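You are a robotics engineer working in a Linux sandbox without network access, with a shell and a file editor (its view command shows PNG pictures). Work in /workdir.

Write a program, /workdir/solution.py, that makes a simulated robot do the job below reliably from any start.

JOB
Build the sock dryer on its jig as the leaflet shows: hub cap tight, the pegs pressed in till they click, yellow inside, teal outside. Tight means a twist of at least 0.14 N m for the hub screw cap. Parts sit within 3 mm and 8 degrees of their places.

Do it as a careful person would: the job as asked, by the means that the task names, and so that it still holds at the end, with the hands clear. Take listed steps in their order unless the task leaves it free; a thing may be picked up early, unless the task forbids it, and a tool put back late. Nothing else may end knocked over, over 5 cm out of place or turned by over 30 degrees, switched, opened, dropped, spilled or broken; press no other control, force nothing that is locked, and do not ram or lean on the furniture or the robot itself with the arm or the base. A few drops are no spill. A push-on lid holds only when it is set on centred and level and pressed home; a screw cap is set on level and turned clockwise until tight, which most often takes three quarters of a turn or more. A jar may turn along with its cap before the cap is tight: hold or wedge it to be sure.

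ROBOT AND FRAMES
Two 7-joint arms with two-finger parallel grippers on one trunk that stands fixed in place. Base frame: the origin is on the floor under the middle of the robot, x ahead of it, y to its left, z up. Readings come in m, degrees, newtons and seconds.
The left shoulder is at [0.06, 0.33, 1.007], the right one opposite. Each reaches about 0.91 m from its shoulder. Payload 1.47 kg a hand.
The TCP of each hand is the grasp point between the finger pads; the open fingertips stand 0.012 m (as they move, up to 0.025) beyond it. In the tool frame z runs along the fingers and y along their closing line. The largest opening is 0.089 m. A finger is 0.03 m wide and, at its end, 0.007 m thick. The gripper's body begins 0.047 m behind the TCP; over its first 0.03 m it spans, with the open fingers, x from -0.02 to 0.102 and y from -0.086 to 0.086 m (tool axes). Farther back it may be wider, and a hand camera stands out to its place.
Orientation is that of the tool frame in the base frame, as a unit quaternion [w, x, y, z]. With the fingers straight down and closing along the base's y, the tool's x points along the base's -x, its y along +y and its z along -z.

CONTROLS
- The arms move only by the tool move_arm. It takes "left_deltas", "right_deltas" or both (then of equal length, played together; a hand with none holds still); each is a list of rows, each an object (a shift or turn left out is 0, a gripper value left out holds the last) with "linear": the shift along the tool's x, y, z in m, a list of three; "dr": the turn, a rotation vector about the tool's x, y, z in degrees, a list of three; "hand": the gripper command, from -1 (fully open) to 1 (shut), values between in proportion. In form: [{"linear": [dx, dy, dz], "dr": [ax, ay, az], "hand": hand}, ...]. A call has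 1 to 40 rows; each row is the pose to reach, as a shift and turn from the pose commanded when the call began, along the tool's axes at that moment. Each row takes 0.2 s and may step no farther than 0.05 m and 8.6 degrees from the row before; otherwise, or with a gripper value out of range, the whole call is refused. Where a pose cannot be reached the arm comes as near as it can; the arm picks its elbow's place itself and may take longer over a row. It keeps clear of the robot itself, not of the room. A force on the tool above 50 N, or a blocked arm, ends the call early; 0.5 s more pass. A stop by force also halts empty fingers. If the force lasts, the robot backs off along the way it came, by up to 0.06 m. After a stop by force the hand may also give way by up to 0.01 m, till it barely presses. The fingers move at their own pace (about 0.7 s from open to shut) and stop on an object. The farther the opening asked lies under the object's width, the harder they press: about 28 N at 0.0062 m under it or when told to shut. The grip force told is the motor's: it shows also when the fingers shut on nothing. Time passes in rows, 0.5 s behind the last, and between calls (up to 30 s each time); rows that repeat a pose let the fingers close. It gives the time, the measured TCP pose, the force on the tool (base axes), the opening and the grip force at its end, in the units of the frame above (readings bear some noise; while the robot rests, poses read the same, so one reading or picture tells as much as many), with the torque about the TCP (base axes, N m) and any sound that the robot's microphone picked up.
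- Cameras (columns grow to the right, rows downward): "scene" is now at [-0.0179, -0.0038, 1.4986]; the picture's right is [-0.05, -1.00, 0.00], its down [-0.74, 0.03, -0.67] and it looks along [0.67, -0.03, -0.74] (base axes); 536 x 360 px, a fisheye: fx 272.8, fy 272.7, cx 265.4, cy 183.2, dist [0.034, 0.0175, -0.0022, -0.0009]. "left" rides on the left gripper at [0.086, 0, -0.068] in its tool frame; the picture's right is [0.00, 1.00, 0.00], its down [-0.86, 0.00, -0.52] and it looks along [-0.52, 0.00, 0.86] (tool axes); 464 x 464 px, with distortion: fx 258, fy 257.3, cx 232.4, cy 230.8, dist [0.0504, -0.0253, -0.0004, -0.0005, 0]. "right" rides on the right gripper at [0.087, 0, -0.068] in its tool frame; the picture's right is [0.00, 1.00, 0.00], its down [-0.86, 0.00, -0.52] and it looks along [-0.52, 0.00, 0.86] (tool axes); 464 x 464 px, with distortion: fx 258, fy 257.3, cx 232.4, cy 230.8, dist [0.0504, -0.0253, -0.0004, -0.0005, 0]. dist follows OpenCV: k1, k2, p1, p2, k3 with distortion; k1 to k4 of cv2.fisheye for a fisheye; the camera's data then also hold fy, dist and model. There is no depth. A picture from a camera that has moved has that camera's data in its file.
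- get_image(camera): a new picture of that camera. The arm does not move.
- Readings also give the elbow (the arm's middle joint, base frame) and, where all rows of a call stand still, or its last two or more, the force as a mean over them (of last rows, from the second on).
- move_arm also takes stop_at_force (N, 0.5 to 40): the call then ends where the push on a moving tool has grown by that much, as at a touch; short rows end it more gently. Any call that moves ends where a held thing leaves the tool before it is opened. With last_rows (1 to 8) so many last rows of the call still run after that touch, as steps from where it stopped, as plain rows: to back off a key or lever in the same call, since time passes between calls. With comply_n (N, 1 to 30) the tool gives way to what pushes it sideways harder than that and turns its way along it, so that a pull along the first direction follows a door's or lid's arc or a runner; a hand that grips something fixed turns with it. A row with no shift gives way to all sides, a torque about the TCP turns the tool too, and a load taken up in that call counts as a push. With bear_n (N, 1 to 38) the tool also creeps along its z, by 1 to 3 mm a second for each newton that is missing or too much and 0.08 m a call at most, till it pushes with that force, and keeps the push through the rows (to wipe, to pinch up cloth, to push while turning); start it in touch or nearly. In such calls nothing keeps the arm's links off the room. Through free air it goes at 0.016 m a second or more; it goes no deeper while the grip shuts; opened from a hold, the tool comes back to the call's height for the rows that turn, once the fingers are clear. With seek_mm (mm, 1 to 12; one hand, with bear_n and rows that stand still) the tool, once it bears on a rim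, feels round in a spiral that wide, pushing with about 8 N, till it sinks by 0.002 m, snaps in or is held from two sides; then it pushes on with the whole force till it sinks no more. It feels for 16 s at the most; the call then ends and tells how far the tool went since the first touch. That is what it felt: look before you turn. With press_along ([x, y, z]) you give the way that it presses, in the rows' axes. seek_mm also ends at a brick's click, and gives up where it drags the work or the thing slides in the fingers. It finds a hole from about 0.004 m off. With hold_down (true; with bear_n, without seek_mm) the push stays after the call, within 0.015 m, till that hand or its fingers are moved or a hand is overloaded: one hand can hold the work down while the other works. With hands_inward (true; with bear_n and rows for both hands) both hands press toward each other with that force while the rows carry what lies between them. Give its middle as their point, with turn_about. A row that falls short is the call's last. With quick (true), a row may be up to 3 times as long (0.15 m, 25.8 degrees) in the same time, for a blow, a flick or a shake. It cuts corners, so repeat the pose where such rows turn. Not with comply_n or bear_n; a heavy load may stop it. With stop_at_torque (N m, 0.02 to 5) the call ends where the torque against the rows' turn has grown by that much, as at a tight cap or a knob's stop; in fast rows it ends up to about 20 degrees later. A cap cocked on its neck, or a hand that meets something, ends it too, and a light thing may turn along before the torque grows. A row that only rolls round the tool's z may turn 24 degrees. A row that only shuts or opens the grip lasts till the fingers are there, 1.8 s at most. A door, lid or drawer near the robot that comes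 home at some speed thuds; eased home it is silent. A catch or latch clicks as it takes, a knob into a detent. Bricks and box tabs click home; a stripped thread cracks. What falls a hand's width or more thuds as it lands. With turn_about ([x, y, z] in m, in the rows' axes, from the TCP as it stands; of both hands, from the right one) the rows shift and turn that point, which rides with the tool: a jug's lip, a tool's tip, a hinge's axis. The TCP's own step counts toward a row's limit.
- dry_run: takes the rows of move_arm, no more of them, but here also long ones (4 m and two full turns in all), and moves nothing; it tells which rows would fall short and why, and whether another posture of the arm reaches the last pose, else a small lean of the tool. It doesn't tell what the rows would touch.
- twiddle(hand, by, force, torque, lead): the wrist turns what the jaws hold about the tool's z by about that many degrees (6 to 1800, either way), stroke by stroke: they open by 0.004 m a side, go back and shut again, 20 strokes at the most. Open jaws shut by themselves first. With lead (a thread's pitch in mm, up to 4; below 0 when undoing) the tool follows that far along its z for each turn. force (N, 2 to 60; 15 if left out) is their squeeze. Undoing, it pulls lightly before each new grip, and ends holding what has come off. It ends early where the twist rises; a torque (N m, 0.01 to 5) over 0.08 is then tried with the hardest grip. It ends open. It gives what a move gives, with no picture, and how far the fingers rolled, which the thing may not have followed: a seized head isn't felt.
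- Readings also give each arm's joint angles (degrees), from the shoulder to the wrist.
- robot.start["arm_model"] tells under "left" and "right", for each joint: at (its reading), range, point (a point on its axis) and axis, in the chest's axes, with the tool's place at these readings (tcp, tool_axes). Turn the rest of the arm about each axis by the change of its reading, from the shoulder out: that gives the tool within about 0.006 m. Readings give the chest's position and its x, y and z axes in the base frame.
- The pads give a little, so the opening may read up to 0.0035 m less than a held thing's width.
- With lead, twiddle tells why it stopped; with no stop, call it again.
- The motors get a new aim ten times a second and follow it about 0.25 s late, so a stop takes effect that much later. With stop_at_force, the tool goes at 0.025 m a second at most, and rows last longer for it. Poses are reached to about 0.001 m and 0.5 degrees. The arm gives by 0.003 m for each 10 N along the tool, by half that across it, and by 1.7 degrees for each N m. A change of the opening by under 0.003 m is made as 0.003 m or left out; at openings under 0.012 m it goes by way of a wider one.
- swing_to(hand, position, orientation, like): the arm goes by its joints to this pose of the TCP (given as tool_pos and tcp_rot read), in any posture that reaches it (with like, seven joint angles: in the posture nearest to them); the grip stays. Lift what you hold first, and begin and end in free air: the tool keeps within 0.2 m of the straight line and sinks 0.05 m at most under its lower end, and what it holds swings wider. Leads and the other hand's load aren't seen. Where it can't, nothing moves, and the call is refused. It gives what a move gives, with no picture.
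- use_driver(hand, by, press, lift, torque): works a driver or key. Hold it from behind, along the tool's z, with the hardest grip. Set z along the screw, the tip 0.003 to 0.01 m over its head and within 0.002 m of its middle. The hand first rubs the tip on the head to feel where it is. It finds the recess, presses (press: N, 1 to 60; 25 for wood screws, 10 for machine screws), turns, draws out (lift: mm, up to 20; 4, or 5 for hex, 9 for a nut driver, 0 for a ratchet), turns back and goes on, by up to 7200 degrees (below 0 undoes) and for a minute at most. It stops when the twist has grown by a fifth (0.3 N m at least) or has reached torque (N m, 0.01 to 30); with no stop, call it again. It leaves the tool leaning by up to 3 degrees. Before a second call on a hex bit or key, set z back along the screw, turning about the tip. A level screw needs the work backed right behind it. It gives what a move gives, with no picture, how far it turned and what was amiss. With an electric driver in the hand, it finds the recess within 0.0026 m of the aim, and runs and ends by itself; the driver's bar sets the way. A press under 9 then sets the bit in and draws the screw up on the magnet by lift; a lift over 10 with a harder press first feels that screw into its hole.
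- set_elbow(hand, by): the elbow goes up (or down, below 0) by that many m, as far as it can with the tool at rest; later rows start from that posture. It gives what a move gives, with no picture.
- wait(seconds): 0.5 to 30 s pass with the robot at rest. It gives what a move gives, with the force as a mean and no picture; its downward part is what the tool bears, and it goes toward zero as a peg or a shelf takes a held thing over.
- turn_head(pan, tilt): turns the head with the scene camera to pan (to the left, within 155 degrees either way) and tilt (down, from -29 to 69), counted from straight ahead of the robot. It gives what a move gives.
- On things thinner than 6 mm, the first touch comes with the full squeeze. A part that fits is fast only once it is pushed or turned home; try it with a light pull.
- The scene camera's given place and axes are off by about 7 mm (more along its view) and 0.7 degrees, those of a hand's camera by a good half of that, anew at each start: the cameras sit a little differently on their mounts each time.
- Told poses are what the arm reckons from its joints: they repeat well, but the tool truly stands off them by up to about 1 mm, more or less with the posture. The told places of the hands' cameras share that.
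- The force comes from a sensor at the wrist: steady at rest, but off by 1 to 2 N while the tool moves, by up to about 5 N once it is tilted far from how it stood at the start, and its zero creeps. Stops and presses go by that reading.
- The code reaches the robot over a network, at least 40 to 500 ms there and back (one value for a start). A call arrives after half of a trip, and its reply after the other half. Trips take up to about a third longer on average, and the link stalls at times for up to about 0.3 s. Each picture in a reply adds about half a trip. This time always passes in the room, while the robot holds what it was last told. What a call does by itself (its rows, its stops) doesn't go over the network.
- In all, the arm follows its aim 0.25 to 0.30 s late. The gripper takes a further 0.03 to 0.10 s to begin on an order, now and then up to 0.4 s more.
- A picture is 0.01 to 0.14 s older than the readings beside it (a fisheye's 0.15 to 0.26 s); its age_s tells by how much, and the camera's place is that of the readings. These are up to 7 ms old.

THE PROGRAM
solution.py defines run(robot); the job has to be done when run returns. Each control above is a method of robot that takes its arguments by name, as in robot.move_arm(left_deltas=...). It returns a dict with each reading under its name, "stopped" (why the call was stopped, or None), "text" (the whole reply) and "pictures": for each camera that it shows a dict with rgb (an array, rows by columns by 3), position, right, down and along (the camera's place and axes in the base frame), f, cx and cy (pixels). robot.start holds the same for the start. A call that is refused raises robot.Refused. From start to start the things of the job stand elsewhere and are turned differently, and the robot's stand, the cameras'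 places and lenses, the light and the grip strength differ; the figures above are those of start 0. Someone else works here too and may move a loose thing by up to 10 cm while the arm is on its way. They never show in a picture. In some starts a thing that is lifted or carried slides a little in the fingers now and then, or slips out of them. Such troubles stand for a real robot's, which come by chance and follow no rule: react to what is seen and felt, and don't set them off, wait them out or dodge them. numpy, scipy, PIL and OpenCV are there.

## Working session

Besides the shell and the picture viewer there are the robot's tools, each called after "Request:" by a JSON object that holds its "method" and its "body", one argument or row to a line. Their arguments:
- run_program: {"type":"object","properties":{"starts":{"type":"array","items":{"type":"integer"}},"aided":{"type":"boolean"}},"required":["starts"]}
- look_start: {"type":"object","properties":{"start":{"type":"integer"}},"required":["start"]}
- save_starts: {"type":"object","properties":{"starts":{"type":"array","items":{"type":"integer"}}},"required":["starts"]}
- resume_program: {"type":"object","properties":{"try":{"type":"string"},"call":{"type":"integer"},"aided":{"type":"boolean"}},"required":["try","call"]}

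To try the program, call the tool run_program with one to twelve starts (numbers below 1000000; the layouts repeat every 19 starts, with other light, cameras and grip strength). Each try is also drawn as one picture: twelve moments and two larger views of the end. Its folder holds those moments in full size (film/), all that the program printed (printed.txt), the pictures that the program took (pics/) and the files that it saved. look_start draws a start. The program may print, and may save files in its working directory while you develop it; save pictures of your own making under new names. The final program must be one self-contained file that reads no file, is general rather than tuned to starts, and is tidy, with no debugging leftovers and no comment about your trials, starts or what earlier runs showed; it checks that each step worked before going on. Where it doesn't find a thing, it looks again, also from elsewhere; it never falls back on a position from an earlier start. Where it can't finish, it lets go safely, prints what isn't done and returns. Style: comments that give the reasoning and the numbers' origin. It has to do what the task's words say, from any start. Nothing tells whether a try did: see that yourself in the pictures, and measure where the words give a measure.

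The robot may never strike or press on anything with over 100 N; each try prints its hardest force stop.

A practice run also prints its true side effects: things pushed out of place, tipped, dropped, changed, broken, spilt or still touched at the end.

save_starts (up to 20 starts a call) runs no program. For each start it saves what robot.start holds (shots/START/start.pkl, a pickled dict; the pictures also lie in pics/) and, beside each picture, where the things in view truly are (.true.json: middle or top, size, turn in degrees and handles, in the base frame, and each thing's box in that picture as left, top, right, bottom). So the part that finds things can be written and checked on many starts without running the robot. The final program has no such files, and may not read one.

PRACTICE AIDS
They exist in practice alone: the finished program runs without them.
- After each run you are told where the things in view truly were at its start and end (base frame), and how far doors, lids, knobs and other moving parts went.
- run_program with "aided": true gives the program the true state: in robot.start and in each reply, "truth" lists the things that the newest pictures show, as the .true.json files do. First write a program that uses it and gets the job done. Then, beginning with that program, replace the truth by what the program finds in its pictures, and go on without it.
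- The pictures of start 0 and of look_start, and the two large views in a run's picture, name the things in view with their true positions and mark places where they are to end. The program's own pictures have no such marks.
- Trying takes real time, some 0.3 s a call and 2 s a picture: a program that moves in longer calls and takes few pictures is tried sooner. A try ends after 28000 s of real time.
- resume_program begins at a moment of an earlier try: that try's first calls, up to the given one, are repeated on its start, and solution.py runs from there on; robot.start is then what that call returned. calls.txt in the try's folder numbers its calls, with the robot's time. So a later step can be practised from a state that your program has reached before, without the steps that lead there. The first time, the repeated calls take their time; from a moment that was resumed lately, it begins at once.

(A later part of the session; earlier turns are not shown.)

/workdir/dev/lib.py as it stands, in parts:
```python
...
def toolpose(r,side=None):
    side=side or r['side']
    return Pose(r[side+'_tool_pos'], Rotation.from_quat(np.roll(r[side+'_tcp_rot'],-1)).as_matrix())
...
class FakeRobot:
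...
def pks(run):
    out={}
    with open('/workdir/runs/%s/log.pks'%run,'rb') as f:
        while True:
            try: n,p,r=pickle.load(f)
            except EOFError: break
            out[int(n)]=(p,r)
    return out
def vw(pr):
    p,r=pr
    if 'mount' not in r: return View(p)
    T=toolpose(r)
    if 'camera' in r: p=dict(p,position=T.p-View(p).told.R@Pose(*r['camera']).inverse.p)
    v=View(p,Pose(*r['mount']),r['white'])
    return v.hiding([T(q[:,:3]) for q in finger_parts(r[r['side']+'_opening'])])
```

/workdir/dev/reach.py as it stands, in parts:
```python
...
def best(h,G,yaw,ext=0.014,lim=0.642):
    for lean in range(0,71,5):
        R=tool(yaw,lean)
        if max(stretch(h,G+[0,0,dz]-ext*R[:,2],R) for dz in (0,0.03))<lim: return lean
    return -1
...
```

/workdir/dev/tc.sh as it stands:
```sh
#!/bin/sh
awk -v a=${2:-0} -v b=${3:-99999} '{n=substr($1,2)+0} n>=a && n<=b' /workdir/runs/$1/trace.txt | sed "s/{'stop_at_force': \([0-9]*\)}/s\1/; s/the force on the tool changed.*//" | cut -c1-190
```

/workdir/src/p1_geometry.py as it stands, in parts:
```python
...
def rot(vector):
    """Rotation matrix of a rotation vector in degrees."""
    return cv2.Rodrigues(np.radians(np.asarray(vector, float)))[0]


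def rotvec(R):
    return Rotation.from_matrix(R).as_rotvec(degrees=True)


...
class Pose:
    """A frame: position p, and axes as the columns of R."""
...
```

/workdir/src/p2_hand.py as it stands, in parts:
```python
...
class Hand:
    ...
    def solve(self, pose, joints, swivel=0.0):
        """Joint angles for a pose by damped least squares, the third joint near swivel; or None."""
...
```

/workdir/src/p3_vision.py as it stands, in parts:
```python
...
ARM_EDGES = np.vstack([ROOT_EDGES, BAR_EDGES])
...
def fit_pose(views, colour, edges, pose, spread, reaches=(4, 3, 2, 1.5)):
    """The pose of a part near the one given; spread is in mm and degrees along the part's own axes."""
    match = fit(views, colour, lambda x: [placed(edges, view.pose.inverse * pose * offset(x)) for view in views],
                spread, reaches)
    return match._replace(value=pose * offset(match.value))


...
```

View /tmp/v.png

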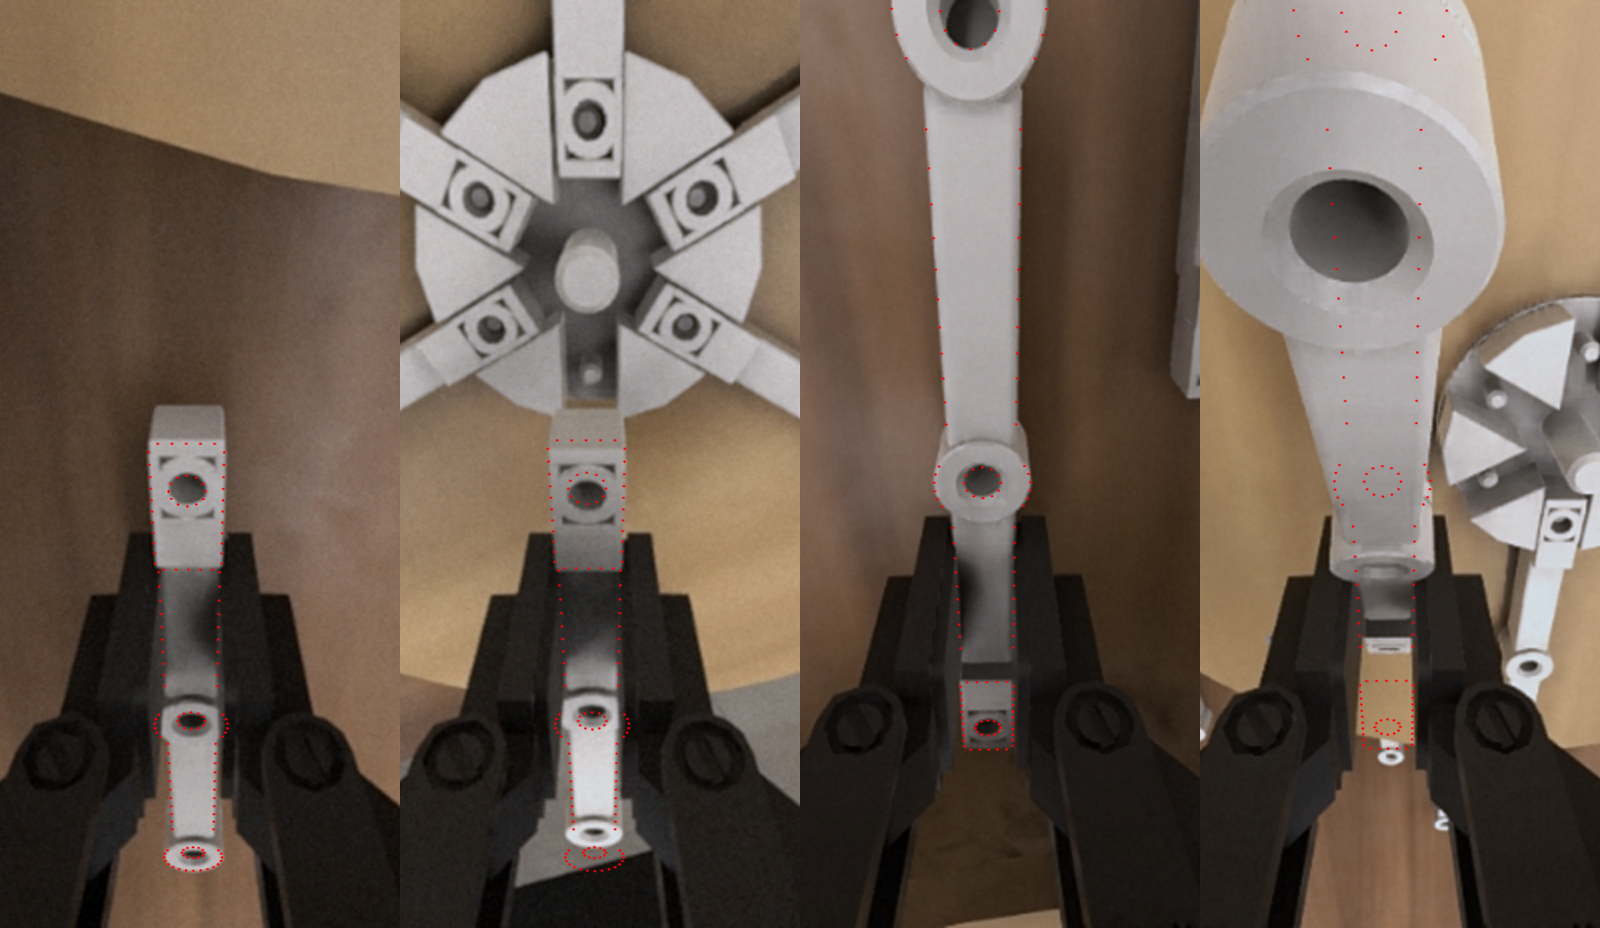

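```bash
cd /workdir; dev/tc.sh 020_start44 92 101 | grep -v fit; dev/tc.sh 020_start43 108 117 | grep -v fit; dev/tc.sh 020_start43 228 232 | grep -v 'fit\|TROU'; dev/tc.sh 020_start47 152 165 | grep -v fit
cat > /tmp/a.py <<'E'
exec(open('/workdir/dev/lib.py').read())
for run,ns in (('020_start43',(117,166,232)),('020_start44',(101,))):
    L=pks(run)
    for n in ns:
        v=vw(L[n]); r=L[n][1]; T=toolpose(r); held=Pose(*r['held'][1:]); best=[]
        for a in range(-45,46,2):
            h=Pose([0,0,.018])*Pose(R=rot([0,a,0]))*Pose([0,0,-.018])*held
            m=fit_pose([v],'white',ARM_EDGES,T*h,(4,.5,4,0,4,.5),(6,4,2,1.5)); best.append((m.score*m.seen,m.score,a,T.inverse*m.value))
        b=max(best,key=lambda x:x[0]); d=b[3]*held.inverse; w=rotvec(d.R)
        # fixed point of the in-plane motion
        A=(np.eye(3)-d.R)[np.ix_([0,2],[0,2])]; c=np.linalg.solve(A,d.p[[0,2]])
        print(run,n,b[:3],'rot',w,'about',c*1000,'shift at pad',(d([0,0,.018])-[0,0,.018])*1000, r['left_grip_force'])
E
python3 /tmp/a.py
```

```text
#92      move_ l 1  [304.9 640.5 783. ] F [ 0.3  0.1 -0.1] Tz 0.0 w 0.024 
#93      move_ l 6 s6 [305.5 640.9 756.5] F [0.2 0.2 0.1] Tz 0.01 w 0.024 
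#94      move_ l 2  [305.6 641.  756.7] F [0.3 0.2 0.4] Tz 0.01 w 0.0119 
#95      move_ l 6 s6 [305.3 640.5 784.7] F [ 0.   0.  -0.3] Tz 0.01 w 0.0119 
#97   picture left
#97 hold [ 0.   0.  -0.4] [0. 0. 0.]
#98      move_ l 4  [305.3 640.6 874.7] F [ 0.   0.1 -0.6] Tz 0.0 w 0.0119 
#99      swing l 0  [507.  567.8 880.1] F [ 0.1  0.1 -0.1] Tz 0.0 w 0.0119 
#101   picture left
#101 hub_shift TROUBLE the arm does not lie in the fingers as it should
#108      move_ l 1  [670.4 302.2 785.1] F [ 0.5  0.3 -0.3] Tz 0.02 w 0.024 
#109      move_ l 6 s6 [670.7 301.9 759.9] F [0.4 0.1 0. ] Tz 0.02 w 0.024 
#110      move_ l 2  [670.7 301.9 759.9] F [0.4 0.1 0.3] Tz 0.02 w 0.012 
#111      move_ l 6 s6 [670.8 302.4 787. ] F [ 0.4  0.2 -0.5] Tz 0.02 w 0.012 
#113   picture left
#113 hold [ 0.1 -0.1  0.6] [-0.   0.2  0.1]
#114      move_ l 3  [670.6 302.4 851.7] F [ 0.6  0.1 -0.6] Tz 0.02 w 0.012 
#115      swing l 0  [723.5  80.2 897.4] F [ 0.1 -0.2  0. ] Tz 0.0 w 0.012 
#117   picture left
#117 hold [-0.4  0.1  1.7] [-0.   4.  -0.1]
#117 hub_shift -> [-0.2  0.3  1.1]
#228   picture left
#228 hold [-1.2  0.1  0.9] [-0.   0.2  0.1]
#229      move_ l 4  [749.1 278.8 874.1] F [ 0.4  0.1 -0.5] Tz -0.01 w 0.012 
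#230      swing l 0  [657.2  61.4 878.2] F [ 0.5 -0.2 -0.2] Tz -0.01 w 0.012 
#232   picture left
#152      move_ l 2  [763.3  -1.3 877.3] F [-0.1  0.   0.2] Tz 0.0 w 0.05 
#153      move_ l 1  [763.6  -1.3 896.7] F [-0.3 -0.2 -0.1] Tz 0.02 w 0.05 
#154      swing l 0  [821.7 268.3 846.5] F [-0.3  0.   0. ] Tz 0.0 w 0.05 
#155      move_ l 2  [822.2 268.  806.6] F [-0.3  0.   0. ] Tz 0.0 w 0.05 
#157   picture left
#157 measure -> (True, '[875.6 264.7 729.6]/115.7')
#158      move_ l 4  [891.9 304.8 790.8] F [-0.5  0.   0. ] Tz -0.01 w 0.05 
#159      move_ l 7 s6 [892.2 306.1 761.2] F [-0.5  0.   0. ] Tz 0.0 w 0.05 
#160      move_ l 35 s6 [728.3 365.9 760.5] F [-0.1  0.2  1.4] Tz -0.02 w 0.05 
#161      move_ l 1 s6 [732.5 364.6 760.5] F [-0.2  0.   0.1] Tz -0.01 w 0.05 
#162      move_ l 2  [731.9 364.  790.4] F [-0.6  0.2  0.3] Tz -0.02 w 0.05 
#163      swing l 0  [650.8 377.2 877.6] F [-0.3  0.   0.4] Tz 0.0 w 0.05 
#165   picture left
#165 rake TROUBLE the arm did not follow the fingers
020_start43 117 (np.float64(0.6402877697841726), np.float64(0.8640776699029126), -5) rot [-0.08 -3.98  0.19] about [-19.01  18.74] shift at pad [0.01 0.01 1.32] 28.1
020_start43 166 (np.float64(0.5107913669064749), np.float64(0.9594594594594594), -3) rot [-0.01 -0.93  0.05] about [-67.96 -51.23] shift at pad [-1.13 -0.08  1.09] 28.1
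020_start43 232 (np.float64(0.5611510791366906), np.float64(0.896551724137931), 5) rot [0.   2.77 0.08] about [31.38 33.22] shift at pad [-0.7   0.02  1.53] 27.6
020_start44 101 (np.float64(0.43884892086330934), np.float64(0.7721518987341772), 31) rot [ 0.01 30.88  0.04] about [ 4.09 20.76] shift at pad [-0.83  0.11  2.49] 28.1
```

```bash
cd /workdir
cat > /tmp/a.py <<'E'
exec(open('/workdir/dev/lib.py').read())
for run in ('020_start47','020_start56'):
    L=pks(run)
    for n,(p,r) in L.items():
        if r['side']=='right' and r['right_tool_pos'][0]>.85: print(run,n,r['right_joint angles'],r['right_tool_pos'],r['left_joint angles'],r['left_tool_pos'])
r=FakeRobot(0); print(r.start['arm_model']['right']['range'])
E
python3 /tmp/a.py; dev/tc.sh 020_start47 165 173 | grep -v fit | cut -c1-80
```

```text
020_start47 47 [9.9, 58.7, 1.2, 42.5, -1.3, 48.8, 0.7] [0.8643, -0.1823, 0.9492] [-60.0, -29.0, 0.0, 129.2, 0.0, 79.9, -0.1] [0.2253, 0.6157, 1.0574]
020_start47 175 [10.1, 59.5, 0.8, 40.9, -0.8, 49.8, 0.1] [0.8652, -0.1823, 0.9489] [-60.0, -29.2, 0.0, 129.4, 0.0, 79.8, -0.2] [0.225, 0.6156, 1.0573]
020_start56 47 [10.2, 58.4, 0.6, 43.2, -0.6, 48.3, 0.3] [0.8644, -0.1826, 0.9471] [-60.1, -29.2, 0.0, 129.4, 0.0, 79.7, 0.0] [0.225, 0.616, 1.0575]
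020_start56 222 [10.2, 58.7, 0.7, 42.6, -0.9, 48.7, 0.7] [0.8645, -0.1823, 0.9477] [-60.1, -29.4, 0.0, 129.6, 0.1, 79.6, 0.0] [0.225, 0.6153, 1.0573]
020_start56 243 [9.9, 58.7, 1.1, 42.7, -1.0, 48.5, 0.2] [0.8648, -0.1825, 0.9472] [-60.0, -29.3, 0.1, 129.3, 0.0, 79.8, 0.1] [0.2249, 0.6154, 1.0581]
020_start56 263 [10.0, 58.5, 0.8, 43.0, -0.8, 48.5, 0.5] [0.8643, -0.183, 0.9478] [-60.0, -29.1, 0.0, 129.4, 0.1, 79.7, 0.1] [0.2255, 0.6158, 1.0571]
[[-175.0, 175.0], [-116.0, 118.0], [-175.0, 175.0], [-3.0, 181.0], [-175.0, 175.0], [-95.0, 178.0], [-175.0, 175.0]]
#165   picture left
#165 rake TROUBLE the arm did not follow the fingers
#166      swing l 0  [ 224.7  615.7 1057.1] F [ 0.  -0.1  0. ] Tz 0.0 w 0.05 
#167      swing r 0  [ 488.2 -186.5  949.2] F [0.6 1.4 0.5] Tz -0.1 w 0.0888 
#169   picture right
#170      swing r 0  [ 687.8 -253.1  948.9] F [0.6 1.1 0.8] Tz -0.09 w 0.0888 
#172   picture right
#173      swing r 0  [ 864.1 -182.7  948.9] F [0.5 1.  0.4] Tz -0.07 w 0.0888 
```

```bash
cd /workdir; wc -l src/*.py dev/*
```

```text
   202 src/p1_geometry.py
   329 src/p2_hand.py
   412 src/p3_vision.py
   618 src/p4_job.py
   121 dev/base.py
     9 dev/build.sh
    11 dev/c1.py
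    25 dev/c2.py
    11 dev/crop.py
    19 dev/dbg.py
    17 dev/e1.py
    14 dev/e10.py
    32 dev/e11.py
    43 dev/e12.py
    22 dev/e2.py
    32 dev/e3.py
    35 dev/e4.py
    22 dev/e5.py
    43 dev/e6.py
    15 dev/e7.py
    19 dev/e8.py
    35 dev/e9.py
    32 dev/geo.py
    24 dev/kin.py
    48 dev/lib.py
    16 dev/m1.py
    23 dev/m2.py
    16 dev/m3.py
    39 dev/m4.py
    34 dev/m5.py
    44 dev/m6.py
    17 dev/m7.py
     8 dev/pics.py
    24 dev/reach.py
    15 dev/resume.py
    12 dev/show.py
     9 dev/sub.py
    14 dev/t1.py
    20 dev/t2.py
    11 dev/t3.py
    31 dev/t4.py
    10 dev/t5.py
    19 dev/t6.py
    19 dev/t7.py
     7 dev/t8.py
    22 dev/t9.py
     2 dev/tc.sh
     3 dev/tr.sh
    88 dev/trace.py
    82 dev/vis.py
  2775 total
```

```bash
cd /workdir; cat src/p1_geometry.py
```

```text
"""Builds the sock dryer on its jig in the leaflet's order: arms, cap, yellow pegs, teal pegs.

The head camera only finds the jig.  Both hand cameras are then calibrated on the hub, and every
part is measured by fitting its known edges to a close picture.  Every move is checked against a
hull of the gripper and a model of what stands on the table.  Lengths are in m, angles in degrees.
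"""
import collections
import copy
import functools
import itertools

import cv2
import numpy as np
from scipy.optimize import least_squares
from scipy.spatial.transform import Rotation

MM = 0.001
UP = np.array([0.0, 0.0, 1.0])

# The product and its jig, measured in close pictures of the hand cameras.
# Heights count from the top of the hub's wedges, which the cameras see best.
TABLE, BOARD = -95.6 * MM, -17.6 * MM
BOARD_RADIUS, HUB_RADIUS, PIN_RADIUS = 168 * MM, 35.5 * MM, 25 * MM
POST_HEIGHT = 10.5 * MM
# An arm's frame: origin on its underside below the root hole, x towards the tip.
ARM_ROOT, ARM_MIDDLE, ARM_TIP, ARM_HEIGHT = -8.8 * MM, 64.7 * MM, 138.2 * MM, 17.6 * MM
SOCKETS, SOCKET_TOP, SOCKET_RADIUS = (67 * MM, 129.8 * MM), 15.05 * MM, 8.4 * MM
# The cap's frame: origin in the middle of its underside.
FLANGE_RADIUS, FLANGE_TOP, KNOB_RADIUS, CAP_HEIGHT = 29.3 * MM, 2 * MM, 16 * MM, 18 * MM
# A peg's frame: origin in the middle of its top, x along its 16 mm profile.
PEG_LENGTH, STUD_LENGTH, PEG_IN_RACK = 65 * MM, 10 * MM, 70 * MM
BAR_WIDTH = 12 * MM  # of arms and pegs alike


class Trouble(Exception):
    """A step went wrong; the caller may look again and retry it."""


# ---------------------------------------------------------------------------------- geometry

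def rot(vector):
    """Rotation matrix of a rotation vector in degrees."""
    return cv2.Rodrigues(np.radians(np.asarray(vector, float)))[0]


def rotvec(R):
    return Rotation.from_matrix(R).as_rotvec(degrees=True)


def wrap(angle, period=360):
    return (angle + period / 2) % period - period / 2


def heading(angle):
    return np.array([np.cos(np.radians(angle)), np.sin(np.radians(angle)), 0.0])


def bearing(vector):
    return float(np.degrees(np.arctan2(vector[1], vector[0])))


def length(vector):
    return float(np.linalg.norm(vector))


class Pose:
    """A frame: position p, and axes as the columns of R."""

    def __init__(self, p=(0, 0, 0), R=np.eye(3)):
        self.p, self.R = np.array(p, float), R

    def __mul__(self, other):
        return Pose(self.p + self.R @ other.p, self.R @ other.R)

    def __add__(self, shift):
        return Pose(self.p + shift, self.R)

    def __call__(self, points):
        return self.p + np.asarray(points, float) @ self.R.T

    @property
    def inverse(self):
        return Pose(-self.R.T @ self.p, self.R.T)

    @property
    def yaw(self):
        return bearing(self.R[:, 0])

    def towards(self, other, share):
        return Pose(self.p + share * (other.p - self.p), self.R @ rot(share * rotvec(self.R.T @ other.R)))


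def level(p, yaw=0.0):
    return Pose(p, rot(yaw * UP))


def tool(yaw, lean=0.0, roll=0.0):
    """Fingers down, the camera's side towards yaw; with lean the fingers point that way too."""
    return rot([0, 0, yaw]) @ rot([roll, 0, 0]) @ rot([0, -lean, 0]) @ np.diag([1.0, -1.0, -1.0])


def between(a, b, step, turn):
    """Evenly spaced poses after a up to b."""
    count = int(np.ceil(max(length(b.p - a.p) / step, length(rotvec(a.R.T @ b.R)) / turn, 1)))
    return [a.towards(b, (i + 1) / count) for i in range(count)]


# ---------------------------------------------------------------------------------- clearance

FULL_OPENING = 88.7 * MM


def fingertip(opening):
    """How far the tips stand beyond the TCP: 12 mm when open, more as their 54.7 mm links swing in."""
    return np.sqrt(54.7 ** 2 - (35 - (FULL_OPENING - opening) / MM / 2) ** 2) * MM - 30 * MM


def prism(front, back, slack):
    """Points (x, y, z, radius) on a solid between two rectangles (z, x0, x1, y0, y1), all in mm."""
    front, back = np.array(front, float), np.array(back, float)
    points = []
    for share in np.linspace(0, 1, int(length(back - front) / 14) + 2):
        z, x0, x1, y0, y1 = front + share * (back - front)
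        xs, ys = np.linspace(x0, x1, int((x1 - x0) / 8) + 2), np.linspace(y0, y1, int((y1 - y0) / 8) + 2)
        points += [(x, y, z, slack) for x in xs for y in ys if share == 0 or x in (x0, x1) or y in (y0, y1)]
    return np.array(points) * MM


def finger_parts(opening):
    """Both fingers in the tool frame as convex solids, from side pictures taken with the other hand.

    The pads are placed to a millimetre and get no slack."""
    tip, inner = fingertip(opening) / MM, opening / MM / 2
    knee_y, knee_z = (np.interp(opening / MM, (12, 30, 89), end) for end in ((57, 65, 86), (-45, -47, -62)))
    finger = [prism((tip, -15, 15, inner, inner + 7), (tip - 15, -15, 15, inner, inner + 7), 0),
              prism((tip - 16, -15, 15, inner, inner + 12), (tip - 42, -15, 15, inner, inner + 14), 1),
              prism((tip - 42, -13, 13, inner + 7, inner + 14), (knee_z, -10, 10, knee_y - 7, knee_y), 2)]
    return finger + [part * [1, -1, 1, 1] for part in finger]


@functools.cache
def gripper_hull(opening):
    """The whole gripper's skin in the tool frame, with 3 to 4 mm of slack behind the fingers."""
    return np.vstack(finger_parts(opening) + [
        prism((-47, -25, 25, -52, 52), (-150, -38, 38, -47, 47), 3),    # body
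        prism((-76, -62, -35, -18, 18), (-113, -62, -35, -18, 18), 3),  # box behind it
        prism((-60, 95, 102, -15, 15), (-76, 76, 112, -15, 15), 3),     # camera
        prism((-76, 76, 112, -15, 15), (-120, 38, 50, -15, 15), 3),     # its bracket
        prism((-150, -36, 36, -50, 50), (-190, -36, 36, -50, 50), 4),   # flange
        np.array([[0, 0, -215, 48], [0, 0, -255, 48]]) * MM])           # wrist


def pinch(point, yaw, lean, width):
    """The tool's pose that takes a thing of this width with the fingers' lowest corner level with point.

    The upright line through point passes the TCP, so that pushes along it twist nothing; at a strong
    lean it would miss the pads, and then passes just beside that corner instead."""
    angle = np.radians(abs(lean))
    depth = fingertip(width) * np.cos(angle) + 15 * MM * np.sin(angle)
    ahead = fingertip(width) * np.sin(angle) - 15 * MM * np.cos(angle)
    return Pose(point + depth * UP - np.sign(lean) * max(0, ahead) * heading(yaw), tool(yaw, lean))


def balls(pose, points):
    """Points (x, y, z, radius) of a frame, in the frame's parent."""
    return np.c_[pose(points[:, :3]), points[:, 3]]


class Room:
    """What stands on the table: by name, upright solids (x0, y0, x1, y1, radius, top) round a line."""

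    def __init__(self, table):
        self.table, self.solids = table, {}

    def put(self, name, *solids):
        self.solids[name] = np.array([[*a[:2], *b[:2], radius, top] for a, b, radius, top in solids]).reshape(-1, 6)

    def forget(self, name):
        self.solids.pop(name, None)

    def gap(self, points, skip=()):
        """Smallest distance of the points (x, y, z, radius) from anything, counted up to 40 mm."""
        far = 40 * MM
        gap = far if 'table' in skip else min(far, (points[:, 2] - points[:, 3]).min() - self.table)
        solids = np.vstack([np.zeros((0, 6))] + [s for name, s in self.solids.items() if name not in skip])
        low = (points[:, :3] - points[:, 3:]).min(0) - far
        high = (points[:, :2] + points[:, 3:]).max(0) + far
        solids = solids[(np.maximum(solids[:, :2], solids[:, 2:4]) + solids[:, 4:5] > low[:2]).all(1)
                        & (np.minimum(solids[:, :2], solids[:, 2:4]) - solids[:, 4:5] < high).all(1)
                        & (solids[:, 5] > low[2])]
        if not len(solids):
            return gap
        points = points[points[:, 2] - points[:, 3] < solids[:, 5].max() + far]
        dx, dy = points[:, :1] - solids[:, 0], points[:, 1:2] - solids[:, 1]
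        ux, uy = (solids[:, 2:4] - solids[:, :2]).T
        along = np.clip((dx * ux + dy * uy) / (ux * ux + uy * uy + 1e-12), 0, 1)
        beside = np.hypot(dx - along * ux, dy - along * uy) - solids[:, 4]
        above = points[:, 2:3] - solids[:, 5]
        distance = np.where((beside > 0) & (above > 0), np.hypot(beside, above), np.maximum(beside, above))
        return min(gap, (distance - points[:, 3:]).min())
```

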